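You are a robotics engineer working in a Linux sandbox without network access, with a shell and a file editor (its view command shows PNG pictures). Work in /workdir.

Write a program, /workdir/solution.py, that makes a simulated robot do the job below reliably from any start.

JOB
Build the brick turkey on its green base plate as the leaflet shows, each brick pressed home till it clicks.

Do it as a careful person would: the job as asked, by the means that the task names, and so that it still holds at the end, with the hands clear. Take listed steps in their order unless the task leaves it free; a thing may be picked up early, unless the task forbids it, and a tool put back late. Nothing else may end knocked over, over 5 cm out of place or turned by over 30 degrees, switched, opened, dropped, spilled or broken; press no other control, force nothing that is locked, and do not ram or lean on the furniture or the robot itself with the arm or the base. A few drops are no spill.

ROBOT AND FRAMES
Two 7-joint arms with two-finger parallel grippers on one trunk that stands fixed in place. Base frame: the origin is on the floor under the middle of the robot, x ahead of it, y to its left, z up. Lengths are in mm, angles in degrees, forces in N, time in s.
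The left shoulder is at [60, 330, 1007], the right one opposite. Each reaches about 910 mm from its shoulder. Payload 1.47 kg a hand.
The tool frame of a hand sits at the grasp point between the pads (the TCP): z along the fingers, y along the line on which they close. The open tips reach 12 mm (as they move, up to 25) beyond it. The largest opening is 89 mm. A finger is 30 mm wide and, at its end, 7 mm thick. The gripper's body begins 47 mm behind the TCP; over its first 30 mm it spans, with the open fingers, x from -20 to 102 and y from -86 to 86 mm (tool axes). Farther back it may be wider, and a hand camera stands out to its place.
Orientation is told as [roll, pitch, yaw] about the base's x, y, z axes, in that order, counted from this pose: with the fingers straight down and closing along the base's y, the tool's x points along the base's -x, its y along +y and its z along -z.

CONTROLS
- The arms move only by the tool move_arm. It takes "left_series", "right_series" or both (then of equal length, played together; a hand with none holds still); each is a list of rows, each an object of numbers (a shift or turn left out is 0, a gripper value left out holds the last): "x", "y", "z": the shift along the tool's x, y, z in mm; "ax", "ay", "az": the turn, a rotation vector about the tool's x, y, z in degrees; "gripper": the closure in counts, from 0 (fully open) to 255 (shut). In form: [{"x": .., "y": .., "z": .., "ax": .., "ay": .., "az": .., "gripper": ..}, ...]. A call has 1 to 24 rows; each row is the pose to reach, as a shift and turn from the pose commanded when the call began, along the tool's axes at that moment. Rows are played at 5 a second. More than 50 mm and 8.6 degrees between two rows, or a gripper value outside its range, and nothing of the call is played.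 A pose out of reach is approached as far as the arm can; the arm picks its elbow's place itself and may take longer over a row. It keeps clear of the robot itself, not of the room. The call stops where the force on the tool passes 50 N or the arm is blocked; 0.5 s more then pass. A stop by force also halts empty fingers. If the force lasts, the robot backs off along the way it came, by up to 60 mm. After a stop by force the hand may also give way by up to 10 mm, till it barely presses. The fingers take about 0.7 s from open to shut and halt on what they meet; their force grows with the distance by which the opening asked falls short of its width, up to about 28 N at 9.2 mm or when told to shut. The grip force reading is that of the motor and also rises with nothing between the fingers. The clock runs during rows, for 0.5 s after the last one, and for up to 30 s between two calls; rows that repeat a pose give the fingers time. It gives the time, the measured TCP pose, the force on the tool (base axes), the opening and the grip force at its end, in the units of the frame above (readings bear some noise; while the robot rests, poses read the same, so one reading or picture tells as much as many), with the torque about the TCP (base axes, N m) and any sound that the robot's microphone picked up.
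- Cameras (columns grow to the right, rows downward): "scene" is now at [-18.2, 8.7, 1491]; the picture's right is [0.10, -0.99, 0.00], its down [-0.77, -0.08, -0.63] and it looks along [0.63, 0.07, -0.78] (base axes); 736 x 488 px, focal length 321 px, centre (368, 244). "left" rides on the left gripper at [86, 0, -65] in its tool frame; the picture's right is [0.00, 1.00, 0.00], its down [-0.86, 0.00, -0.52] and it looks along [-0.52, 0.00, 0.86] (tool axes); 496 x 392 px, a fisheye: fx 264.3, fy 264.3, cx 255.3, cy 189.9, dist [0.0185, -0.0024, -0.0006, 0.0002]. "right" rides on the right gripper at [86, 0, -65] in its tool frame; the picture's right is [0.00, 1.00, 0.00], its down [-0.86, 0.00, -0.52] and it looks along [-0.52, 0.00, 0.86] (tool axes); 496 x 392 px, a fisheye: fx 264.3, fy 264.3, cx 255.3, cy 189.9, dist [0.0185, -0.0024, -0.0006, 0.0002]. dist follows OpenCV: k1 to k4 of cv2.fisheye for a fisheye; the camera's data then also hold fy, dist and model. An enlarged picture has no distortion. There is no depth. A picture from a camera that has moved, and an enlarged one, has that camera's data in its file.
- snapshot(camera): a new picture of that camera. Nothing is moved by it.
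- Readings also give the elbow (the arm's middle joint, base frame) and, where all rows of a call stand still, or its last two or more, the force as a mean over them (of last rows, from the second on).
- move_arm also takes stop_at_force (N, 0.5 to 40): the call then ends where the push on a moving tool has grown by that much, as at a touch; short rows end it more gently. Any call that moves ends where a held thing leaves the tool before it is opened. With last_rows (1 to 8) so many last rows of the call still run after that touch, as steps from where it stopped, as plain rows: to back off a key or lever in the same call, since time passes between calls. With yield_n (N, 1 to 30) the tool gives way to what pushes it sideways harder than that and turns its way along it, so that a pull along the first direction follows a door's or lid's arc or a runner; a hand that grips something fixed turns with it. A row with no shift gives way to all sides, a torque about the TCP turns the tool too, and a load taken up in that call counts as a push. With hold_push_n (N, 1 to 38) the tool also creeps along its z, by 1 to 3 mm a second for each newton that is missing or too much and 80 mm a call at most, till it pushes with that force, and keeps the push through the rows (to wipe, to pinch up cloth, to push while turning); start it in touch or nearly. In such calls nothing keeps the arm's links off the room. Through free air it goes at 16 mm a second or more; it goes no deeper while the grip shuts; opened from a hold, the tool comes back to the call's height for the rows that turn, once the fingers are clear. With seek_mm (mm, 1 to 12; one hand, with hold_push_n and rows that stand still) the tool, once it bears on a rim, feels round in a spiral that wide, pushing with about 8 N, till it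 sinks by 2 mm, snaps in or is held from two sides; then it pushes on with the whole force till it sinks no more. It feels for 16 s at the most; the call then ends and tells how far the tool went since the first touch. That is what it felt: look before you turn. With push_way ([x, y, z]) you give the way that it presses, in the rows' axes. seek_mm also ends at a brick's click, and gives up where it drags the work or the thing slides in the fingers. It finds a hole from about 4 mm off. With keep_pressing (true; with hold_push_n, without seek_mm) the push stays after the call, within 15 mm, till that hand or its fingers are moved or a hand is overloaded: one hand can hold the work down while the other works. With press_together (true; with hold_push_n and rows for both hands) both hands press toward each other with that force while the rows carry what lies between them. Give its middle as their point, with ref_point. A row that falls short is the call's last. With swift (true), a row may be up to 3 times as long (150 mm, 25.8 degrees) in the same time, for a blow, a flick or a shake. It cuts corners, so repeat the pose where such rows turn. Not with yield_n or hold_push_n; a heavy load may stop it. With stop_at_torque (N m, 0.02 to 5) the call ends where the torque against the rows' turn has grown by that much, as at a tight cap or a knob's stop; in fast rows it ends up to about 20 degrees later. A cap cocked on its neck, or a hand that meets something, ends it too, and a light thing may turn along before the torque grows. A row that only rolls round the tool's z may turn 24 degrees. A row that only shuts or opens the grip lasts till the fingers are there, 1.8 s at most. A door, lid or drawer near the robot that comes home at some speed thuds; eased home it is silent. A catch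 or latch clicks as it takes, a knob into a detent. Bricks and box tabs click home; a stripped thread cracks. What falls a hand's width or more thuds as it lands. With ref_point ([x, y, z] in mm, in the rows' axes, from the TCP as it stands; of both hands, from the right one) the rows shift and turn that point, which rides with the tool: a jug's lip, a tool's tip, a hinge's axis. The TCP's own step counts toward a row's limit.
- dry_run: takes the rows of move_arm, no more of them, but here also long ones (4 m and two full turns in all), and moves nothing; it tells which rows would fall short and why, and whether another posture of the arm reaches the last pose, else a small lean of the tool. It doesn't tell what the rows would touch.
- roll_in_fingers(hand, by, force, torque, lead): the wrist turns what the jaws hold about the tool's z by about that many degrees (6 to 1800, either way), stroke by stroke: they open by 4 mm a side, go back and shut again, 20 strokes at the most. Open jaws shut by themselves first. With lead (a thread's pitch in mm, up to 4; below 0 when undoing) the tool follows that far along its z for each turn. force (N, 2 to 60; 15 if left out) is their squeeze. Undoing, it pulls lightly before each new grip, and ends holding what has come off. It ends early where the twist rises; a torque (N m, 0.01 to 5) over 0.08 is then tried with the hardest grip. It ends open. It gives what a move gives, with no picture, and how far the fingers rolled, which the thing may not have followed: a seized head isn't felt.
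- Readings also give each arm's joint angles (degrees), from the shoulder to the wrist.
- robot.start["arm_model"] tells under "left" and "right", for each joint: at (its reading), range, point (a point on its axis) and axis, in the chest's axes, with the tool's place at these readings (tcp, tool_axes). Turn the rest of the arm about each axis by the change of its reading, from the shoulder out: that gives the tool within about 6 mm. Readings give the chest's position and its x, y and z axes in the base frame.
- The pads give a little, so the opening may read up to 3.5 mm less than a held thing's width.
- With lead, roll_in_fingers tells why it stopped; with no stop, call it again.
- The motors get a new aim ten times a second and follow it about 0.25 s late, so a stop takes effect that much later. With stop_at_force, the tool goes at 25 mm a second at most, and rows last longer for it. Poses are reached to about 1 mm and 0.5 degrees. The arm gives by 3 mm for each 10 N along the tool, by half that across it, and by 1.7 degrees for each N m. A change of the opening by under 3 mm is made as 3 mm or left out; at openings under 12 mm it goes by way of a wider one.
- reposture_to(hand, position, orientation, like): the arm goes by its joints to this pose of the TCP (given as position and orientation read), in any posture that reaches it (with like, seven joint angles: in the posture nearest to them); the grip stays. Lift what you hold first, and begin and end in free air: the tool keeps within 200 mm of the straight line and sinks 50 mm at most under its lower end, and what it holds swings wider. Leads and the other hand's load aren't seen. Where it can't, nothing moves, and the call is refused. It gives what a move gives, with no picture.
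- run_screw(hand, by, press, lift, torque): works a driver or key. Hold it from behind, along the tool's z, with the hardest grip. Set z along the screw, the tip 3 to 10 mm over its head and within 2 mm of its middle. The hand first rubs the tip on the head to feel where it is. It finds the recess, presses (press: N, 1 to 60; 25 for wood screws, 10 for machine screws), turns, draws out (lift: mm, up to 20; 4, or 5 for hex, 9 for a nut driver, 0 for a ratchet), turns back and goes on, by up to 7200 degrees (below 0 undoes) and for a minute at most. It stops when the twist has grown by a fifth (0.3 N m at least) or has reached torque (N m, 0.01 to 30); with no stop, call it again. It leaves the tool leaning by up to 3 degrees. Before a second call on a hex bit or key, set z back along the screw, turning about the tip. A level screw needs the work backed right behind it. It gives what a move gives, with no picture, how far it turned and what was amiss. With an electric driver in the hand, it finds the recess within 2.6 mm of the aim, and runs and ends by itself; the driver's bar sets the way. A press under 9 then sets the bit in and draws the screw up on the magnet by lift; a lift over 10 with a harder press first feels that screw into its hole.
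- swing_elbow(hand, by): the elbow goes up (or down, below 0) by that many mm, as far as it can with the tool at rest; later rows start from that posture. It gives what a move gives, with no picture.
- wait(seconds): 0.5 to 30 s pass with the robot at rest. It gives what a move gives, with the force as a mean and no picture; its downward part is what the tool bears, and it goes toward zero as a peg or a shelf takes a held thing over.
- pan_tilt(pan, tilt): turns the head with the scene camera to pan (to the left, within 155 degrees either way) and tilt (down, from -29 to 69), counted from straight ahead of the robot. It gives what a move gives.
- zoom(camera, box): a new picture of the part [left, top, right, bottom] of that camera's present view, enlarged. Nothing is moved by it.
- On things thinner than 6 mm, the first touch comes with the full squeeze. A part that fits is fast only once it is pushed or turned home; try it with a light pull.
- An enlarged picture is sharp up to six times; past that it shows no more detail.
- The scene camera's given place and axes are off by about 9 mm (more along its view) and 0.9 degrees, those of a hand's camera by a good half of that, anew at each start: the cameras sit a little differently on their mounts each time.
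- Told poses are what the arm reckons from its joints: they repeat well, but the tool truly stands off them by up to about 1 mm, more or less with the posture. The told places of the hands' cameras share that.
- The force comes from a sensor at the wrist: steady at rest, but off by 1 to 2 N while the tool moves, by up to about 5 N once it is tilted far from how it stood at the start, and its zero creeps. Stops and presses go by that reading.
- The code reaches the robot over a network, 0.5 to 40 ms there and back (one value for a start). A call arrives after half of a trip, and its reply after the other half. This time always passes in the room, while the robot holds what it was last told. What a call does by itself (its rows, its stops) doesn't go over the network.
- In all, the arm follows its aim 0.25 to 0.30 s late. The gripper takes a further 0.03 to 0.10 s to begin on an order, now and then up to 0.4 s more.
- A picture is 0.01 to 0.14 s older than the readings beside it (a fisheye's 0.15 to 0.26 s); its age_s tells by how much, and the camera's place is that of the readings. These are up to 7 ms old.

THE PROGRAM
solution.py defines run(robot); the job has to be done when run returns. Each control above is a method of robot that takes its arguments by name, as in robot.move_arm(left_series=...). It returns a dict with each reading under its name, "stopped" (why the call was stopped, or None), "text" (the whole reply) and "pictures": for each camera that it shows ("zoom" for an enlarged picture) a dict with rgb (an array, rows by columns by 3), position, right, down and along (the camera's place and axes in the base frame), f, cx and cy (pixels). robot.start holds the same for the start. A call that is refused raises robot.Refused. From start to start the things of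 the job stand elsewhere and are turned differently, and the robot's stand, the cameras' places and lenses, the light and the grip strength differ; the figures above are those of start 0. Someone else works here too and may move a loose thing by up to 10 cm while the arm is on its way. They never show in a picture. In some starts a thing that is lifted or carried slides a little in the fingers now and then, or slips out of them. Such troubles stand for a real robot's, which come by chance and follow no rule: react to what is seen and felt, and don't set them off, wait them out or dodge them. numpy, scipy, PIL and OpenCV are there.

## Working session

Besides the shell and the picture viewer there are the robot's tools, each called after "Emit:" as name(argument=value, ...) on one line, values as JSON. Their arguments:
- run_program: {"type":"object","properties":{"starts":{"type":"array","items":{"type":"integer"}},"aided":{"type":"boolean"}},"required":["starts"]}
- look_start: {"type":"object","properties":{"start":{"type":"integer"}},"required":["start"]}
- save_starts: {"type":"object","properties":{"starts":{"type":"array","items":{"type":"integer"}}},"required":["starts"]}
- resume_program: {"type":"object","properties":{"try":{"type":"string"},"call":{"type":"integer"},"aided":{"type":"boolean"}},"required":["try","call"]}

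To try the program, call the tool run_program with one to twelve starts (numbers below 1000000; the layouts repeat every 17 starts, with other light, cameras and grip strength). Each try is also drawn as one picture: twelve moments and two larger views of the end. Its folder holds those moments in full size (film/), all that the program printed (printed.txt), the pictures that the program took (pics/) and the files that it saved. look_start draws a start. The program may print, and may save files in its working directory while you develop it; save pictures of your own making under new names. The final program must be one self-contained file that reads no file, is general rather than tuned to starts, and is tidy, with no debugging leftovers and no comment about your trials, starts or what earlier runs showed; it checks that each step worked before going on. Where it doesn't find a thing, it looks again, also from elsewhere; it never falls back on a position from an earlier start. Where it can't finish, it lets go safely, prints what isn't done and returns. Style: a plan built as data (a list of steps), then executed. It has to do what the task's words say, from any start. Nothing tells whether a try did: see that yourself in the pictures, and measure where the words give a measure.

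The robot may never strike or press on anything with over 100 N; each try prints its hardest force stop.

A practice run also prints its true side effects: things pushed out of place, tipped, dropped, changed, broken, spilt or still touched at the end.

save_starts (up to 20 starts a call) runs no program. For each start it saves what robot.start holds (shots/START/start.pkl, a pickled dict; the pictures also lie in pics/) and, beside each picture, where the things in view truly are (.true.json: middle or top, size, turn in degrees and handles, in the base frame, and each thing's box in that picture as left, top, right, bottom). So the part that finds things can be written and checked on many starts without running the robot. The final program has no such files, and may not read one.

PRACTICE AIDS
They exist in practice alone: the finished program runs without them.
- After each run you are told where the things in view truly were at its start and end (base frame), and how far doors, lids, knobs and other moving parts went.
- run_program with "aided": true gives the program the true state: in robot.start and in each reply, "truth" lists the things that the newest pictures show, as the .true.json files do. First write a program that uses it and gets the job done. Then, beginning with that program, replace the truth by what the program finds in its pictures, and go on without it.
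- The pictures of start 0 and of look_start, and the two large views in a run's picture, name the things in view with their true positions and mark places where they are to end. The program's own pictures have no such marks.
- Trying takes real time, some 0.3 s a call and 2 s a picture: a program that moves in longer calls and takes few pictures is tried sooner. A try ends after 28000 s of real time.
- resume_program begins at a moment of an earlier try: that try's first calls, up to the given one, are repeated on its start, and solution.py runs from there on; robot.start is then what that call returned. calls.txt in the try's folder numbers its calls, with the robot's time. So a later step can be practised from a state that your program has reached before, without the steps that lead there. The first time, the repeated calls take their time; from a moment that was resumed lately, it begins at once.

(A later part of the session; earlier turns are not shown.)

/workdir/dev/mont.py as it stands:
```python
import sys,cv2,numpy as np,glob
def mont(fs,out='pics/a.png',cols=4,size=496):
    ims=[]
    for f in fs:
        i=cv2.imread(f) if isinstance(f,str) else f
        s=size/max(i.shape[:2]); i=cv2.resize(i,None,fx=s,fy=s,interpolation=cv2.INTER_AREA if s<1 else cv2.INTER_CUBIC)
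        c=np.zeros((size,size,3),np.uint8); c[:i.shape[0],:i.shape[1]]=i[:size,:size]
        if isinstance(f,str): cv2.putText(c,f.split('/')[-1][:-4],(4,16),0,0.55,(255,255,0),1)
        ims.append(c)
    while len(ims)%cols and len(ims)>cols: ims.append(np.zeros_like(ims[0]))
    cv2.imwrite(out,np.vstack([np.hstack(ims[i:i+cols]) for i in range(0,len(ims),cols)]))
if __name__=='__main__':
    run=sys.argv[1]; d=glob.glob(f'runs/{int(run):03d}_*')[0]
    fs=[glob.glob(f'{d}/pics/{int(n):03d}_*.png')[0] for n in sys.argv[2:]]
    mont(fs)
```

```bash
cd /workdir; cat src/55_grips.py src/60_build.py
```

```text
# ---------------------------------------------------------------- grips

TIP_HEIGHT, STUD_TIP_HEIGHT = 7.5, 1.2
LOOK_HEIGHT = 45.0


@dataclass
class Grip:
    """A way to hold a brick: the hand's pose in the brick's frame, and the width between the pads."""
    frame: np.ndarray
    width: float

    @classmethod
    def by_sides(cls, kind, turn, shift=(0, 0), lean=0):
        width = 2 * kind.half[int(turn % 180 == 0)]
        height = max(TIP_HEIGHT if kind.height >= BRICK_H else 0, 1.2 + 15 * abs(np.sin(np.radians(lean))))
        return cls(pose((*shift, height), turn) @ pose(tilt=(0, lean, 0)) @ pose(tip_length(width) * UP), width)

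    @classmethod
    def by_studs(cls, kind, turn, shift=(0, 0)):
        width = np.ptp(kind.studs[:, int(turn % 180 == 0)]) + 2 * STUD_R
        height = kind.height + STUD_TIP_HEIGHT + tip_length(width)
        return cls(pose((*(kind.studs.mean(axis=0) + shift), height), turn), width)


@dataclass
class Way:
    """A way to take a brick. frame is the brick's pose, or one that looks the same."""
    cost: float
    arm: Arm
    brick: Brick
    frame: np.ndarray
    grip: Grip
    opening: float


def grips_for(step):
    """The grips with which the step's brick can be put in its place. Thin plates are held by
    their studs, as the fingers have no room beside them."""
    shift = apply(pose(yaw=-step.turn), (*step.hand_shift, 0))[:2]
    grip = Grip.by_sides if step.kind.height >= BRICK_H else Grip.by_studs
    return [grip(step.kind, turn - step.turn, shift) for turn in step.hand_turns]


def grips_to_move(kind):
    """Grips that will do to carry a brick elsewhere, each with a cost."""
    thin = kind.height < BRICK_H
    turns = (0, 180) if kind.form == "slope" else (0, 90, 180, 270)
    grips = [(Grip.by_studs(kind, turn), 0 if thin else 300) for turn in (0, 90, 180, 270)]
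    for turn, shift, lean in product(turns, (0, -7, 7), (0, -12, 12, -22, 22)):
        grips.append((Grip.by_sides(kind, turn, shift * heading(turn), lean), 5 * (abs(shift) + abs(lean)) + 200 * thin))
    return grips


def symmetries(brick):
    return [brick.frame @ pose(yaw=turn) for turn in range(0, 360, brick.kind.period)]


# ---------------------------------------------------------------- building

EASY_RADIUS = 655.0
ATTEMPTS = 3
CLICK_FORCE = 28.0
ARM_STIFFNESS = 1.25
PRESS_SLANT = 0.22
ASIDE, HOVER = 2.5, STUD_H + 2
HAND_CAMERA_SPREAD = (6, 6, 10, 0.6, 0.6, 0.6)
SCENE_CAMERA_SPREAD = (9, 9, 20, 1, 1, 1)


def box_round(centre, reach):
    return np.asarray(centre) + np.array(list(product(*[(-r, r) for r in reach])))


class Builder:
    def __init__(self, robot):
        self.robot, self.bench = robot, Bench()
        self.arms = [Arm(robot, side, self.bench) for side in ("left", "right")]
        self.scene_correction = None
        self.todo = []

    # ------------------------------------------------------------ looking

    def scene_view(self, centre, reach):
        lens = self.robot.start["pictures"]["scene"]
        correction = np.eye(4) if self.scene_correction is None else self.scene_correction
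        points = centre + np.array([(reach[0], 0, 0), (-reach[0], 0, 0), (0, reach[1], 0), (0, -reach[1], 0)])
        return View(zoom(self.robot, "scene", lens, camera_frame(lens) @ correction, points), correction)

    def survey(self):
        """Finds the mat, the model and the bricks still to be used, with the arms out of the way."""
        bench = self.bench
        for arm in sorted(self.arms, key=lambda arm: -arm.read("position")[2]):
            arm.park()
        near = bench.find_mat(self.scene_view((600, 0, bench.level), (400, 800)))
        known = bench.base
        sighting = bench.find_model(self.scene_view(near, (130, 130)), near)
        if self.scene_correction is None and known is not None and any(arm.calibrated for arm in self.arms):
            if abs(wrapped(yaw_of(known) - yaw_of(sighting.frame))) > 90:
                known = known @ pose(yaw=180)
            self.scene_correction, base, _ = calibrate([sighting], known, [0.1] * 6, SCENE_CAMERA_SPREAD)
            bench.place_model(base)
            bench.find_mat(self.scene_view((600, 0, bench.level), (400, 800)))
        elif not any(arm.calibrated for arm in self.arms):
            bench.level = bench.base[2, 3]
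        middle = np.r_[bench.mat.mean(axis=0), bench.level]
        centres = [middle + [20, y, 8] for y in (-360, 0, 360)]
        charts = [Chart(self.scene_view(centre, (240, 260)), centre, (260, 260)) for centre in centres]
        bench.find_loose(charts, [step.kind for step in self.todo] if self.scene_correction is not None else [])

    def engage(self, arm):
        """Makes this the arm at work."""
        for other in self.arms:
            if other is not arm:
                other.park()
        if not arm.calibrated:
            self.calibrate_hand(arm)

    def calibrate_hand(self, arm):
        """Finds how the hand's camera sits, from three views of the model and a touch on its top."""
        bench, sightings = self.bench, []

        def go(inward, sideways, twist, height):
            radius, azimuth = arm.polar(bench.base)[:2]
            arm.travel(arm.from_polar((min(radius, 710) - inward, azimuth + np.degrees(sideways / radius),
                                       bench.top + height, twist, 0, 0, 0)), MAX_OPENING)

        stations = ((30, -30, -90), (50, 0, 0), (30, 30, 90))[::arm.sign]
        if not any(other.calibrated for other in self.arms):
            go(*stations[0], 160)
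            self.find_level(arm)
        for station in stations:
            go(*station, 95)
            sightings.append(self.sight_model(arm, 30, (10, 10, 10, 2, 2, 5)))
            bench.base = sightings[-1].frame
        bench.base = pose(np.mean([s.frame[:3, 3] for s in sightings], axis=0), yaw_of(bench.base))
        self.touch_model(arm)
        level = arm.hand[2, 3] - tip_length(0) - (bench.top - bench.level)
        arm.move(raised(arm.hand, 50))
        correction, base, misfit = calibrate(sightings, levelled(bench.base, level),
                                             (20, 20, 0.01, 0.01, 0.01, 10), HAND_CAMERA_SPREAD)
        if misfit > 4:
            raise Setback("the views of the base plate disagree")
        arm.correction, arm.calibrated, bench.base, bench.level = correction, True, base, level

    def find_level(self, arm):
        """Finds the plate at any height near that which the head's camera gave."""
        bench = self.bench
        view = arm.look(box_round(bench.base[:3, 3], (110, 110, 0)))
        sightings = [spot(view, bench.built, turned(raised(bench.base, height), (0, -4, 4)), 60,
                          (10, 10, 15, 2, 2, 5), arm.blinds()) for height in range(-60, 61, 20)]
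        best = max(filter(None, sightings), key=lambda sighting: sighting.support, default=None)
        if best is None:
            raise Setback("the base plate isn't where it was")
        bench.base, bench.level = best.frame, best.frame[2, 3]

    def sight_model(self, arm, radius, spread, view=None, blinds=()):
        bench = self.bench
        view = view or arm.look(box_round(bench.base[:3, 3], (75, 75, 0)))
        guesses = turned(bench.base, (0, -4, 4) if radius > 10 else (0,))
        sighting = spot(view, bench.built, guesses, radius, spread, arm.blinds() + list(blinds))
        if sighting is None:
            raise Setback("the model isn't where it was")
        return sighting

    def locate_model(self, arm, radius, view=None, blinds=()):
        bench = self.bench
        sighting = self.sight_model(arm, radius, (5, 5, 1, 0.5, 0.5, 5), view, blinds)
        bench.base = sighting.steadied(levelled(bench.base, bench.level), np.inf)

    def touch_model(self, arm):
        """Sets the shut fingertips on the model's highest studs."""
        bench = self.bench
        kind, place = max(bench.built, key=lambda part: part[1][2, 3] + part[0].height)
        top = apply(bench.base @ place, (*kind.studs.mean(axis=0), kind.height + STUD_H + tip_length(0)))
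        radius, azimuth = arm.polar(pose(top))[:2]
        hand = arm.from_polar((min(radius, 705), azimuth, top[2], np.clip(arm.polar(arm.hand)[3], -90, 90), 0, 0, 0))
        arm.travel(raised(hand, 30), 0)
        if not arm.feel(raised(hand, -25), force=3, step=3):
            raise Setback("the fingers didn't meet the model")

    # ------------------------------------------------------------ choosing grips

    def pick_cost(self, arm, brick, frame, grip):
        """What it costs this arm to take the brick so, and the opening to come with; None if it can't."""
        hand = frame @ grip.frame
        if not (arm.reaches(hand) and arm.reaches(raised(hand, LOOK_HEIGHT))):
            return None
        for play, cost in ((12, 0), (7, 60)):
            opening = min(grip.width + play, MAX_OPENING)
            if self.bench.room(hand, opening, brick) > 2 and self.bench.room_to_clutter(hand, opening) > 8:
                twist = arm.polar(hand)[3]
                cost += abs(twist - arm.polar(arm.hand)[3]) + 4 * max(0, abs(twist) - 130)
                return cost + 200 * arm.parked + 5 * max(0, 25 - arm.slack(hand)), opening
        return None

    def ways(self, step, bricks):
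        """The ways to take one of the bricks straight to its place, best first."""
        ways = []
        for arm, grip in product(self.arms, grips_for(step)):
            goal = self.bench.base @ step.place @ grip.frame
            if not arm.reaches(goal):
                continue
            for brick in bricks:
                for frame in symmetries(brick):
                    if pick := self.pick_cost(arm, brick, frame, grip):
                        turn = abs(arm.polar(goal)[3] - arm.polar(frame @ grip.frame)[3])
                        ways.append(Way(pick[0] + turn, arm, brick, frame, grip, pick[1]))
        return sorted(ways, key=lambda way: way.cost)

    def ways_to_move(self, brick):
        ways = [Way(pick[0] + cost, arm, brick, brick.frame, grip, pick[1])
                for arm, (grip, cost) in product(self.arms, grips_to_move(brick.kind))
                if (pick := self.pick_cost(arm, brick, brick.frame, grip))]
        return sorted(ways, key=lambda way: way.cost)

    # ------------------------------------------------------------ taking and moving bricks

    def pick(self, way):
        """Takes the brick, after a close look at how it lies."""
        arm, brick, frame, grip = way.arm, way.brick, way.frame, way.grip
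        self.engage(arm)
        for _ in range(3):
            arm.travel(raised(frame @ grip.frame, LOOK_HEIGHT), way.opening)
            view = arm.look(box_round(brick.centre, (brick.kind.radius + 22,) * 2 + (12,)))
            guesses = turned(frame, (0, -8, 8)) + [pose(frame[:3, 3], yaw_of(frame))]
            sighting = spot(view, [(brick.kind, np.eye(4))], guesses, 20, (8, 8, 4, 6, 6, 10), arm.blinds())
            if sighting is None:
                raise Setback(f"the {brick.kind.name} isn't where it was")
            change, frame = difference(sighting.frame, frame), sighting.frame
            brick.frame = frame
            if norm(change[:3]) < 12 and norm(change[3:]) < 10:
                break
        frame = sighting.steadied(levelled(frame, self.bench.level), 3, 2)
        hand = frame @ grip.frame
        above = hand @ pose((0, 0, 25))
        arm.move(above)
        if arm.feel(hand, step=5):
            raise Setback(f"the fingers met something beside the {brick.kind.name}")
        arm.settle(hand, 0.7)
        if arm.grip(0) > grip.width + 3.5:
            arm.grip(way.opening)
            arm.move(raised(arm.hand, 1.5))
            arm.grip(0)
        if abs(arm.read("width") - grip.width) > 3.5:
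            arm.grip(max(way.opening, arm.read("width") + 6))
            raise Setback(f"the fingers didn't close on the {brick.kind.name}")
        self.bench.loose.remove(brick)
        arm.held = Brick(brick.kind, inv(arm.hand) @ frame)

    def free_places(self, arm, near, keep_clear=()):
        """Places on the mat with room all round, the nearest first."""
        bench = self.bench
        low, high = bench.mat.min(axis=0), bench.mat.max(axis=0)
        places = np.mgrid[low[0]:high[0]:15, low[1]:high[1]:15].reshape(2, -1).T
        places = places[[bench.inside_mat(place) > 45 for place in places]]
        gaps = cdist(places, [bench.base[:2, 3], *keep_clear]).min(axis=1) - 95
        for brick in bench.loose:
            gaps = np.minimum(gaps, norm(places - brick.centre[:2], axis=1) - brick.kind.radius)
        cost = norm(places - near, axis=1) + 8 * (65 - gaps).clip(0) + 3 * (arm.radius(places) - 620).clip(0)
        return places[np.argsort(cost)][np.sort(cost) < cost.min() + 400]

    def relocate(self, brick, step=None, keep_clear=()):
        """Carries a brick to a free place; given a step, to one from which that step can be done."""
        for way in self.ways_to_move(brick)[:6]:
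            arm = way.arm
            for place, yaw in product(self.free_places(arm, brick.centre[:2], keep_clear)[:40], range(0, 360, 30)):
                frame = pose((*place, self.bench.level), yaw_of(brick.frame) + yaw)
                hand, moved = frame @ way.grip.frame, Brick(brick.kind, frame)
                if (arm.reaches(raised(hand, LOOK_HEIGHT)) and self.bench.room(hand, way.opening, brick) > 6
                        and self.bench.room_to_clutter(hand) > 20 and (not step or self.ways(step, [moved]))):
                    self.pick(way)
                    self.set_down(arm, frame)
                    return True
        return False

    def set_down(self, arm, frame):
        """Puts the held brick on the mat in this pose."""
        hand = frame @ inv(arm.held.frame)
        arm.travel(raised(hand, 20))
        arm.feel(raised(hand, -6), force=3, step=3)
        arm.let_go(10)
        arm.move(raised(arm.hand, LOOK_HEIGHT))

    # ------------------------------------------------------------ bringing the model near

    def suits(self, places, margin=0):
        """Whether both arms can build on the plate at these places."""
        clear = cdist(places, self.bench.clutter).min(axis=1, initial=np.inf) > 125 + margin
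        return clear & np.all([arm.radius(places) < EASY_RADIUS - margin for arm in self.arms], axis=0)

    def bring_near(self):
        """Slides the model over the mat to where both arms work at ease, clearing its way first."""
        bench = self.bench
        here = bench.base[:2, 3]
        if self.suits(here[None])[0]:
            return
        low, high = bench.mat.min(axis=0), bench.mat.max(axis=0)
        sites = np.mgrid[low[0]:high[0]:10, low[1]:high[1]:10].reshape(2, -1).T
        sites = [site for site in sites[self.suits(sites, 15)] if bench.inside_mat(site) > 75]

        def in_the_way(site):
            corners = apply(bench.base, BASE.body.corners)
            swept = Solid(np.r_[corners - 30 * UP, corners + np.r_[site - here, 60], corners + 60 * UP,
                                corners + np.r_[site - here, -30]])
            return [b for b in bench.loose if swept.distance(apply(b.frame, b.kind.points)).min() < 15]

        site = min(sites, key=lambda site: norm(site - here) + 100 * len(in_the_way(site)))
        for brick in in_the_way(site):
            self.relocate(brick, keep_clear=np.linspace(here, site, 5))
        arm = min(self.arms, key=lambda arm: arm.radius(here))
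        self.engage(arm)
        self.touch_model(arm)
        start = arm.hand
        arm.play([start] * 4 + line(start, pose((*(site - here), 0)) @ start, 6), hold_push_n=8)
        bench.base = pose((*(arm.hand - start)[:2, 3], 0)) @ bench.base
        arm.move(raised(arm.hand, 60), MAX_OPENING)
        self.locate_model(arm, 30)
        bench.place_model(bench.base)

    # ------------------------------------------------------------ attaching a brick

    def measure(self, arm, step, guesses, radius):
        """Finds the step's brick and the model in one picture, and gives the brick's sighting."""
        bench, kind = self.bench, step.kind
        around = box_round((bench.base @ step.place)[:3, 3], (55, 55, 0))
        view = arm.look(np.r_[around, apply(guesses[0], kind.hull)])
        brick = spot(view, [(kind, np.eye(4))], guesses, 8, (3, 3, 3, 3, 3, 3), arm.blinds())
        if brick is None:
            raise Setback(f"the {kind.name} isn't where it should be")
        self.locate_model(arm, radius, view, [(kind, brick.frame)])
        return brick

    def measure_held(self, arm, step):
        """Measures the model and the held brick, which may have slid or turned between the pads."""
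        slides = [pose((0, 0, z), tilt=(0, turn, 0)) for z in (0, -3, 3, -7) for turn in (0, -7, 7, -15, 15)]
        middle = pose(arm.held.centre)
        guesses = [arm.hand @ middle @ slide @ inv(middle) @ arm.held.frame for slide in slides]
        sighting = self.measure(arm, step, guesses, 24)
        arm.held.frame = inv(arm.hand) @ sighting.steadied(arm.hand @ arm.held.frame, 2)

    def misplacement(self, step, frame):
        """How far a brick in this pose is from its place: (sideways, upward)."""
        offset = (inv(self.bench.base @ step.place) @ frame)[:3, 3]
        return norm(offset[:2]), offset[2]

    def over(self, arm, step, height, aside):
        """The hand's pose that has the held brick this high over its place."""
        offset = pose((*(aside * np.array(step.away)), height))
        return self.bench.base @ offset @ step.place @ inv(arm.held.frame)

    def press(self, arm, force):
        """Pushes down till the force is reached, slanting toward the shoulder, since the arm
        gives way outward. Returns whether a click was heard."""
        start, clicks = arm.aim, arm.clicks
        inward = -heading(arm.polar(start)[1])
        goal = pose(np.r_[PRESS_SLANT * inward, -1] * (force / ARM_STIFFNESS + 8)) @ start
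        if not arm.play(line(start, goal, 1.8), stop_at_force=force):
            arm.move(arm.hand)
        return arm.clicks > clicks

    def line_up(self, arm, step):
        """Brings the held brick down beside its neighbours, and sets it on its studs. It is in
        line with them if it comes to rest a mm below their tops."""
        bench = self.bench
        clear = max(bench.top - (bench.base @ step.place)[2, 3], STUD_H) + 14
        arm.travel(self.over(arm, step, clear, ASIDE))
        for _ in range(3):
            self.measure_held(arm, step)
            change = difference(self.over(arm, step, clear, ASIDE), arm.hand)
            if norm(change[:3]) < 5 and norm(change[3:]) < 3:
                break
            arm.move(self.over(arm, step, clear, ASIDE))
        arm.follow(line(arm.aim, self.over(arm, step, clear - 4, ASIDE)))
        if arm.feel(self.over(arm, step, HOVER, ASIDE), step=5):
            raise Setback(f"the {step.kind.name} met something on its way down")
        for _ in range(3):
            arm.settle(self.over(arm, step, HOVER, 0.15), 0.35, arm.held.frame[:3, 3])
            arm.feel(raised(arm.hand, -10), force=2.5, step=1.5)
            sideways, upward = self.misplacement(step, arm.hand @ arm.held.frame)
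            if sideways < 0.6 and upward < STUD_H - 0.4:
                return
            arm.follow([raised(arm.hand, 2.5)])
        arm.feel(raised(arm.hand, -10), force=2.5, step=1.5)

    def attach(self, arm, step):
        """Presses the held brick onto its place and lets go. Returns whether it is home."""
        self.line_up(arm, step)
        clicked = self.press(arm, CLICK_FORCE)
        brick = arm.let_go(8)
        return self.drive_home(arm, step, brick, clicked)

    def drive_home(self, arm, step, brick, clicked):
        """Until the brick has clicked, looks how it sits and presses it with the fingertips.
        Returns False if it is off its studs and has to be taken again."""
        bench, hand = self.bench, arm.hand
        for force in (CLICK_FORCE, CLICK_FORCE + 8, None):
            if clicked:
                break
            arm.move(raised(hand, 40))
            seat = bench.base @ step.place
            brick.frame = self.measure(arm, step, [seat, raised(seat, STUD_H)], 8).frame
            sideways, upward = self.misplacement(step, brick.frame)
            if upward > 2 and (sideways > 1 or force is None):
                return False
            if force:
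                seat, opening = bench.base @ step.place, arm.read("width")
                tips = levelled(hand, seat[2, 3] + step.kind.height + 2 * STUD_H + tip_length(0) + 4)
                tips[:2, 3] = apply(bench.base, step.place[:3, 3] + (*step.hand_shift, 0))[:2]
                arm.grip(0)
                arm.move(tips)
                arm.feel(raised(tips, -14), force=3, step=2)
                clicked = self.press(arm, force)
                if not clicked:
                    arm.move(raised(hand, 40))
                    arm.grip(opening)
        bench.loose.remove(brick)
        bench.built.append((step.kind, step.place))
        arm.move(raised(hand, 40))
        return True

    # ------------------------------------------------------------ the whole job

    def make_way(self, step, bricks):
        """Moves one of the bricks, or else a neighbour of theirs, so that it can be taken."""
        def distance(other):
            return min(norm(other.centre - brick.centre) for brick in bricks)

        neighbours = sorted((b for b in self.bench.loose if 0 < distance(b) < 110), key=distance)
        if not (any(self.relocate(b, step) for b in bricks) or any(self.relocate(b) for b in neighbours)):
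            raise Setback(f"no {step.kind.name} can be taken")

    def do(self, step):
        bench = self.bench
        self.bring_near()
        for _ in range(6):
            bricks = [brick for brick in bench.loose if brick.kind is step.kind]
            bricks = [brick for brick in bricks if bench.on_model(brick)] or bricks
            if not bricks:
                raise Setback(f"no {step.kind.name} is in view")
            if ways := self.ways(step, bricks):
                self.pick(ways[0])
                if self.attach(ways[0].arm, step):
                    return
            else:
                self.make_way(step, bricks)
        raise Setback(f"the {step.kind.name} doesn't go on")

    def empty_hands(self):
        """Lifts the hands clear, and puts down what they still hold."""
        for arm in self.arms:
            if arm.parked:
                continue
            arm.play(line(arm.hand, raised(arm.hand, max(0, self.bench.cruise(arm.hand[:2, 3]) - arm.hand[2, 3]))))
            if arm.held and arm.read("width") > 5:
                place = self.free_places(arm, arm.hand[:2, 3])[0]
                hand = arm.from_polar((*arm.polar(pose((*place, 0)))[:3], 90, 0, 0, 0))
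                self.set_down(arm, pose((*place, self.bench.level), yaw_of(hand @ arm.held.frame)))
            arm.held = None

    def get_bearings(self):
        self.empty_hands()
        self.survey()
        if self.scene_correction is None:
            self.engage(min(self.arms, key=lambda arm: arm.radius(self.bench.base[:3, 3])))
            self.survey()

    def build(self, plan):
        self.todo, setbacks, lost = list(plan), 0, True
        while self.todo and setbacks < ATTEMPTS:
            try:
                if lost:
                    self.get_bearings()
                self.do(self.todo[0])
                self.todo.pop(0)
                setbacks, lost = 0, False
            except Setback as setback:
                print(f"{self.todo[0]}: {setback}")
                setbacks, lost = setbacks + 1, True
        with suppress(Setback):
            self.empty_hands()
        for arm in self.arms:
            with suppress(Setback):
                arm.park()
        print("Not done: " + ", ".join(map(str, self.todo)) if self.todo else "The turkey is built.")


def run(robot):
    Builder(robot).build(PLAN)
```

```bash
cd /workdir; cat dev/build.sh dev/x_log.py dev/tr.sh dev/lib.py dev/show.py; ls runs | tail -20; ls runs/019_start5 | head -20; ls runs/019_start5/pics | wc -l
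```

```text
#!/bin/bash
# usage: build.sh [extra dev files appended]
cd /workdir; cat src/*.py "$@" > solution.py; python3 -m py_compile solution.py && wc -l solution.py


# ---- dev logging
import pickle, traceback, time
np.set_printoptions(suppress=True, linewidth=200, precision=2)
LOG=[]; OUT=open('trace.txt','w'); STATE=dict(clock=0,n=0,tag='')
def T(*a): print(f"[{STATE['clock']:.0f} #{STATE['n']}]",*a,file=OUT,flush=True)
class Proxy:
    def __init__(s,r): s._r=r; s.start=r.start; s.Refused=r.Refused
    def __getattr__(s,k):
        f=getattr(s._r,k)
        def g(**kw):
            STATE['n']+=1
            r=f(**kw); STATE['clock']=r.get('clock',STATE['clock'])
            if r.get('truth'): STATE['truth']=r['truth']
            if k!='move_arm' and r.get('heard'): T('   HEARD in',k,r['heard'])
            if k=='move_arm':
                h='left' if 'left_series' in kw else 'right'
                ex={a:b for a,b in r.items() if not a.startswith(('left','right','chest','head','stopped')) and a not in('text','truth','pictures','clock')}
                T('   move',h[0],len(kw[h+'_series']),{a:b for a,b in kw.items() if 'series' not in a} or '',r[h+'_position'],r[h+'_orientation'],'F',r[h+'_ft_force'],'w',r[h+'_width'],r[h+'_grasp_force'],(r['stopped'] or '')[:260 if STATE['n']<40 or 'as much as was asked' not in str(r['stopped']) else 18],ex or '')
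            return r
        return g
def wrap(cls,name,after=None,before=None):
    f=getattr(cls,name)
    def g(self,*a,**k):
        if before: before(self,*a,**k)
        try: r=f(self,*a,**k)
        except Setback as e:
            if not hasattr(e,'told'): e.told=1; T('SETBACK in',name,e); print(f"[{STATE['clock']:.0f} #{STATE['n']}]",end=' ')
            raise
        if after: after(self,r,*a,**k)
        return r
    setattr(cls,name,g)
def ps(f): return f"{f[:3,3].round(1)} yaw {yaw_of(f):.1f} tilt {difference(f,pose(yaw=yaw_of(f)))[3:5].round(1)}"
def look_after(arm,view,points):
    b=arm.bench
    LOG.append(dict(n=STATE['n'],side=arm.side,rgb=view.rgb.astype(np.uint8),told=view.told,f=view.focal,c=view.centre,corr=arm.correction,hand=arm.hand,width=arm.read('width'),
        base=b.base.copy(),nbuilt=len(b.built),held=None if arm.held is None else (arm.held.kind.name,arm.held.frame.copy()),tag=STATE['tag'],truth=STATE.get('truth')))
wrap(Arm,'look',look_after)
_spot=spot
def spot(view,parts,guesses,*a,**k):
    s=_spot(view,parts,guesses,*a,**k); guess=guesses[0]
    if s is not None and LOG and LOG[-1]['n']==STATE['n']: LOG[-1].setdefault('spots',[]).append((parts[0][0].name,len(parts),s.frame,s.support,s.body_support))
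    T('  spot',parts[0][0].name,len(parts),None if s is None else (f'{s.support:.2f} {s.body_support:.2f}',difference(s.frame,guess).round(1).tolist(),ps(s.frame)))
    return s
def tag(t):
    def f(self,*a,**k): STATE['tag']=t; T(t,*[x for x in a if isinstance(x,Step)])
    return f
wrap(Builder,'survey',lambda s,r,*a:[T('  base',ps(s.bench.base),'level',s.bench.level)]+[T('  loose',b.kind.name,ps(b.frame)) for b in s.bench.loose],tag('survey'))
wrap(Builder,'calibrate_hand',lambda s,r,arm:T('  calibrated',arm.side,difference(arm.correction,np.eye(4)),ps(s.bench.base)),tag('calib'))
wrap(Builder,'pick',lambda s,r,w:T('  held',ps(w.arm.held.frame),w.arm.read('joint angles')),lambda s,w:(tag('pick')(s),T('  way',w.arm.side,w.brick.kind.name,ps(w.frame),'cost',round(w.cost),'opening',w.opening)))
wrap(Builder,'attach',lambda s,r,arm,step:T('  attached',arm.read('joint angles')),tag('attach'))
wrap(Builder,'relocate',None,tag('relocate')); wrap(Builder,'set_down',None,tag('set_down')); wrap(Builder,'touch_model',None,tag('touch')); wrap(Builder,'do',None,tag('do'))
def rel(s,arm,step): return difference(inv(s.bench.base)@arm.hand@arm.held.frame,step.place)
wrap(Builder,'measure',lambda s,r,arm,step,*a:T('  measured',difference(inv(s.bench.base)@r.frame,step.place)) if arm.held is None else None)
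wrap(Builder,'drive_home',lambda s,r,*a:T('  home',r),tag('drive_home')); wrap(Builder,'empty_hands',None,tag('empty')); wrap(Builder,'find_level',None,tag('level'))
wrap(Builder,'measure_held',lambda s,r,arm,step,*a:(STATE.update(step=step,b=s),T('  in hand',ps(arm.held.frame),'rel',rel(s,arm,step))))
wrap(Builder,'press',lambda s,r,arm,f:T('  PRESSED',STATE['step'],'grip' if arm.held else 'tips','click',r,rel(s,arm,STATE['step']) if arm.held else ''))
wrap(Arm,'feel',lambda arm,r,*a,**k:T('  TOUCH',rel(STATE['b'],arm,STATE['step'])) if arm.held and k.get('force')==2.5 else None)
wrap(Arm,'settle',lambda arm,r,*a,**k:T('  settled',rel(STATE['b'],arm,STATE['step'])) if arm.held else None)
_run=run
def run(robot):
    try: _run(Proxy(robot))
    except Exception: traceback.print_exc(file=OUT); print(traceback.format_exc()[-600:])
    pickle.dump(LOG,open('log.pkl','wb')); OUT.close()
#!/bin/bash
# tr.sh RUN [from call] [to call] : compact trace
awk -v a=${2:-0} -v b=${3:-99999} '{match($0,/#[0-9]+/); n=substr($0,RSTART+1,RLENGTH-1)+0; if(n>=a&&n<=b)print}' /workdir/runs/$1*/trace.txt | sed 's/stopped in row \([0-9]*\).*as far along as t[a-z]*/ROW\1/; s/stop_at_force/stop/; s/hold_push_n/push/; s/  */ /g' | cut -c1-${W:-200}
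import glob,pickle,sys,os
exec(''.join(open(f).read() for f in sorted(glob.glob('/workdir/src/*.py'))))
sys.path.insert(0,'/workdir/dev')
from mont import mont
NAMES={'green base plate':BASE,'orange two-by-four building plate':ORANGE_PLATE,'orange two-by-four brick':ORANGE_4,'brown two-by-four brick':BROWN_4,'brown two-by-two brick':BROWN_2,'red two-by-three brick':RED_3,'red two-by-two brick':RED_2,'yellow two-by-four brick':YELLOW_4,'yellow two-by-two sloped brick':YELLOW_SLOPE,'yellow two-by-three building plate':YELLOW_PLATE,'black round brick':BLACK_ROUND}
I4=np.eye(4); np.set_printoptions(suppress=True,linewidth=160)
def true_pose(t):
    k=NAMES[t['name']]; return k,pose(np.array(t['centre'])-[0,0,(k.height+STUD_H)/2] if t['tilt'] else [*t['centre'][:2],t['foot_top_z'][0]],t['yaw'])
def draw(view,items,z=2,img=None):
    im=cv2.resize(view.rgb[:,:,::-1].clip(0,255).astype(np.uint8),None,fx=z,fy=z,interpolation=cv2.INTER_CUBIC) if img is None else img
    for o,f in items:
        for p in view.project(apply(f,o.points)):
            cv2.circle(im,tuple(np.round(((p+.5)*z-.5)*16).astype(int)),12,(255,255,0),-1,cv2.LINE_AA,4)
    return im
def load(s): return pickle.load(open(glob.glob(f'/workdir/runs/01[12]_start{s}/log.pkl')[0],'rb'))
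def survey_set(s):
    L=load(s)
    if isinstance(L,dict): return L['full'],L['pics'],L['truth']
    return L[0]['pic'],[l['pic'] for l in L if l['tag']=='survey'],L[0]['truth']
import json
def pic(run,n):
    d=glob.glob(f'/workdir/runs/{run}*')[0]; f=glob.glob(f'{d}/pics/{n:03d}_*.png')[0]
    j=json.load(open(f[:-4]+'.json')); j={k:(np.array(v) if isinstance(v,list) else v) for k,v in j.items()}
    j['rgb']=cv2.imread(f)[:,:,::-1].copy(); return j
def logs(run): return pickle.load(open(glob.glob(f'/workdir/runs/{run}*')[0]+'/log.pkl','rb'))
def view_of(l):
    t=l['told']; return View(dict(right=t[:3,0],down=t[:3,1],along=t[:3,2],position=t[:3,3],f=l['f'],cx=l['c'][0]+.5,cy=l['c'][1]+.5,rgb=l['rgb']),l['corr'])
KN={k.name:k for k in NAMES.values()}
def built(n): return [(BASE,I4)]+[(s.kind,s.place) for s in PLAN[:n-1]]
def blinds_of(l): return [(s,l['hand']) for s in hand_solids(round(l['width']))[2:]]
def wire(im,v,solid,f,z=2,col=(0,0,255)):
    h=cv2.convexHull(((v.project(apply(f,solid.corners))+.5)*z).clip(-4000,4000).astype(np.int32)); cv2.polylines(im,[h],True,col,1)
from lib import *
L=logs(sys.argv[1]); ims=[]
for n in sys.argv[2:]:
    raw=n.endswith('r'); l=[l for l in L if l['n']==int(n.rstrip('r'))][0]; v=view_of(l); items=[]
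    if not raw:
        bl=blinds_of(l)
        if l['held']:
            k=KN[l['held'][0]]; f=l['hand']@l['held'][1]; items.append((Outline(v,[(k,I4)],f,bl),f)); bl=bl+[(k,f)]
        items.append((Outline(v,built(l['nbuilt']),l['base'],bl),l['base']))
    im=draw(v,items)
    if not raw:
        for s,f in blinds_of(l): wire(im,v,s,f)
    cv2.putText(im,f"{n} {l['tag']}",(8,30),0,1,(255,255,255),2); ims.append(im)
mont(ims,'/workdir/pics/a.png',cols=min(len(ims),int(os.environ.get('C',3))),size=int(os.environ.get('S',640)))
009_start5
010_start5
011_start1
011_start14
011_start15
011_start9
012_start0
012_start2
013_start5
014_start5
015_start0
015_start5
015_start7
016_start5
017_start5
018_start5
019_start10
019_start5
019_start6
019_start7
calls.txt
film
film.png
log.pkl
pics
printed.txt
solution.py
trace.txt
92
```

```bash
cd /workdir; for s in 5 6 7 10; do echo == $s; grep -E "PRESSED|TOUCH|SETBACK|  home|measured" runs/019_start$s/trace.txt | sed 's/  */ /g' | cut -c1-130; done
```

```text
== 5
[100 #62] TOUCH [ 0.03 -0.14 3.78 0.1 -0.09 0.11]
[102 #64] TOUCH [ 0.1 -0.35 3.78 0.1 -0.09 0.11]
[104 #66] TOUCH [ 0.24 -0.38 3.58 0.1 0.01 0.11]
[108 #67] PRESSED step 2 (orange 2x4 plate) grip click True [ 0.35 -0.92 -0.83 0. -0.49 0.31]
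[110 #69] home True
[128 #84] TOUCH [-0.41 0.15 3.3 -0. 0.11 -0.16]
[132 #85] PRESSED step 3 (brown 2x4 brick) grip click True [ 0.25 -1.13 -2.92 -0.6 -0.08 -0.16]
[134 #87] home True
[151 #101] TOUCH [ 0.31 0.17 3.45 0.3 0.01 -0.26]
[154 #102] PRESSED step 3 (brown 2x4 brick) grip click False [ 0.4 -0.52 -3.05 -0.3 -0.29 -0.26]
[158 #106] measured [-0. -0.21 0.35 0.26 -0.24 0.09]
[165 #110] PRESSED step 3 (brown 2x4 brick) tips click True 
[166 #111] home True
[183 #125] TOUCH [ 0.03 -0.21 3.44 -0. 0.22 -0.22]
[187 #126] PRESSED step 4 (red 2x3 brick) grip click True [-0.35 0.47 -3.37 -0.5 -0.17 -0.02]
[189 #128] home True
[215 #146] TOUCH [ 0.51 0.17 3.27 0.09 0.09 -0.11]
[218 #147] PRESSED step 4 (red 2x3 brick) grip click True [ 0.2 0.2 -2.93 0.19 -0.61 -0.01]
[220 #149] home True
[240 #163] TOUCH [ 0.18 0.4 3.3 0.09 -0.09 0.01]
[244 #164] PRESSED step 5 (brown 2x4 brick) grip click True [-0.54 0.04 -3.58 0.38 -0.59 0.11]
[246 #166] home True
[268 #183] TOUCH [ 0.09 -0.15 3.39 -0.1 -0.32 -0.03]
[271 #184] PRESSED step 6 (orange 2x4 brick) grip click True [ 0.72 -0.3 -3.06 0.19 -1.12 -0.02]
[273 #186] home True
[293 #200] TOUCH [ 0.47 0.3 3.43 -0.02 -0.01 -0.33]
[297 #201] PRESSED step 6 (orange 2x4 brick) grip click True [ 0.14 -0.36 -2.56 0.28 -0.82 -0.33]
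[299 #203] home True
[323 #221] TOUCH [-0.03 -0.17 4.94 0.11 -0.04 -0.14]
[326 #223] TOUCH [-0.01 0.03 4.84 0.11 -0.04 -0.14]
[328 #225] TOUCH [-0.41 0.06 4.64 0.11 -0.04 -0.14]
[330 #227] TOUCH [-0.69 -0.31 4.44 0.11 -0.14 -0.14]
[334 #228] PRESSED step 7 (yellow 2x4 brick) grip click True [-0.34 -0.25 -2.79 -0.3 -0.84 0.05]
[336 #230] home True
[357 #247] TOUCH [-0.06 0.11 3.4 0.04 0.07 0.05]
[361 #248] PRESSED step 7 (yellow sloped brick) grip click True [-0.25 -0.04 -3.57 -0.46 -0.63 -0.06]
[363 #250] home True
[363 #250] SETBACK in do no yellow sloped brick can be taken
[370 #255] SETBACK in survey the base plate isn't in view
[370 #257] SETBACK in survey the base plate isn't in view
== 6
[96 #60] TOUCH [-0.07 0.06 3.41 0.29 0.1 0.19]
[99 #61] PRESSED step 2 (orange 2x4 plate) grip click True [ 0.33 0.18 -0.99 -0.01 0.4 0.19]
[102 #63] home True
[119 #76] TOUCH [0.09 0.29 3.24 0.01 0.02 0.19]
[122 #77] PRESSED step 3 (brown 2x4 brick) grip click False [ 0.42 -0.05 -3.55 -0.39 0.22 0.09]
[126 #81] measured [ 0.04 -0.14 0.5 -0.07 -0.14 -0.09]
[133 #85] PRESSED step 3 (brown 2x4 brick) tips click True 
[134 #86] home True
[150 #99] TOUCH [-0.41 -0.32 3.57 0.1 0.21 -0.04]
[154 #100] PRESSED step 3 (brown 2x4 brick) grip click True [ 0.64 0.32 -3.23 -0.3 0.1 -0.04]
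[156 #102] home True
[171 #114] TOUCH [0.34 0.08 3.45 0.08 0.08 0.09]
[175 #115] PRESSED step 4 (red 2x3 brick) grip click True [-0.1 0.05 -3.43 -0.42 0.28 -0.01]
[177 #117] home True
[202 #133] TOUCH [-0.18 -0.36 2.83 -0.01 0.31 0.32]
[206 #134] PRESSED step 4 (red 2x3 brick) grip click True [ 0.6 -0.67 -3.18 -0.51 0.01 0.12]
[208 #136] home True
[229 #150] TOUCH [ 0.23 -0.26 3.93 0.13 0.13 0.26]
[231 #152] TOUCH [ 0.26 -0.56 4.13 0.13 0.13 0.26]
[234 #155] TOUCH [-0.58 -0.26 3.33 0.13 0.13 0.26]
[237 #157] TOUCH [-0.25 -0.57 3.12 0.03 0.13 0.36]
[240 #158] PRESSED step 5 (brown 2x4 brick) grip click True [-0.18 -0.1 -3.8 -0.47 0.03 0.16]
[242 #160] home True
[263 #176] TOUCH [ 0.16 -0.29 2.89 -0.03 -0.08 -0.2 ]
[266 #177] PRESSED step 6 (orange 2x4 brick) grip click True [ 0.61 -0.73 -3.09 -0.73 0.02 -0.2 ]
[268 #179] home True
[288 #194] TOUCH [ 0.3 -0.14 3.15 -0.25 -0.16 0.18]
[292 #195] PRESSED step 6 (orange 2x4 brick) grip click True [ 0.11 0.41 -2.99 -0.85 -0.56 0.48]
[294 #197] home True
[304 #202] SETBACK in pick the yellow 2x4 brick isn't where it was
[331 #221] TOUCH [-0.39 -0.2 4.08 -0.08 -0.12 0.01]
[333 #223] TOUCH [-0.57 -0.27 3.98 0.02 -0.12 0.01]
[338 #228] TOUCH [ 0.48 0.1 3.28 -0.08 -0.12 0.01]
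[342 #229] PRESSED step 7 (yellow 2x4 brick) grip click True [ 0.33 -0.33 -3.51 -0.48 0.18 0.01]
[344 #231] home True
[369 #248] TOUCH [-0.46 -0.22 2.88 0.1 -0.12 0.11]
[373 #249] PRESSED step 7 (yellow sloped brick) grip click True [-0.91 -0.19 -4.74 -0.69 0.39 0.11]
[375 #251] home True
[395 #265] TOUCH [-0.32 -0.27 2.79 -0.09 -0.05 -0.13]
[399 #266] PRESSED step 7 (yellow sloped brick) grip click True [ 0.81 0.66 -4.6 -0.49 0.15 -0.33]
[401 #268] home True
[424 #284] TOUCH [-0.25 -0.27 3.76 0.17 0.32 -0.03]
[426 #286] TOUCH [-0.58 -0.81 3.96 0.17 0.32 -0.03]
[430 #289] TOUCH [-0.18 -0.69 3.06 0.17 -0.08 -0.03]
[432 #291] TOUCH [-0.22 -0.7 2.96 0.17 -0.18 -0.03]
[435 #292] PRESSED step 8 (red 2x2 brick) grip click True [ 0.37 -0.04 -2.97 -0.23 0.02 -0.13]
[438 #294] home True
[447 #302] SETBACK in pick the fingers didn't close on the yellow 2x3 plate
[451 #306] SETBACK in survey the base plate isn't in view
[451 #308] SETBACK in survey the base plate isn't in view
== 7
[68 #46] TOUCH [ 0.14 0.03 3.73 0.03 -0.01 0.02]
[72 #47] PRESSED step 2 (orange 2x4 plate) grip click True [ 0.85 0.32 -1.07 -0.57 -0.31 0.12]
[74 #49] home True
[91 #62] TOUCH [ 0.17 0.15 3.42 -0.1 0.02 -0.18]
[96 #64] PRESSED step 3 (brown 2x4 brick) grip click True [-0.14 -1.02 -6.89 -1.3 -0.48 -0.18]
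[98 #66] home True
[144 #94] TOUCH [ 0.01 0.07 3.43 0.02 -0.01 -0.01]
[147 #95] PRESSED step 3 (brown 2x4 brick) grip click True [ 0.65 0.52 -2.77 0.02 -0.41 -0.01]
[150 #97] home True
[164 #109] TOUCH [ 0.33 0. 3.58 -0.11 -0.02 0. ]
[168 #110] PRESSED step 4 (red 2x3 brick) grip click True [ 0.99 0.36 -2.11 -0.11 -0.92 -0.2 ]
[171 #112] home True
[196 #127] TOUCH [ 0.07 0.07 2.85 -0.09 -0.16 -0.01]
[200 #128] PRESSED step 4 (red 2x3 brick) grip click True [-0.38 0.02 -1.85 -0.59 -0.55 0.09]
[202 #130] home True
[217 #139] move r 15 [593.5, -261.9, 830.3] [0.1, -0.1, 157.6] F [-0.2, 0.2, 0.2] w 0.0 22.1 stopped in row 7 (right hand): the he
[217 #139] SETBACK in attach stopped in row 7 (right hand): the held thing left the tool; the commanded pose is now the measured o
[222 #144] SETBACK in survey the base plate isn't in view
[222 #146] SETBACK in survey the base plate isn't in view
== 10
[84 #54] SETBACK in pick the fingers didn't close on the orange 2x4 plate
[126 #79] move r 10 [557.6, 29.8, 831.1] [0.3, -0.1, -90.2] F [0.1, 0.0, 0.0] w 0.0 22.9 stopped in row 7 (right hand): the held t
[126 #79] SETBACK in attach stopped in row 7 (right hand): the held thing left the tool; the commanded pose is now the measured on
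[155 #95] SETBACK in pick the fingers didn't close on the orange 2x4 plate
```

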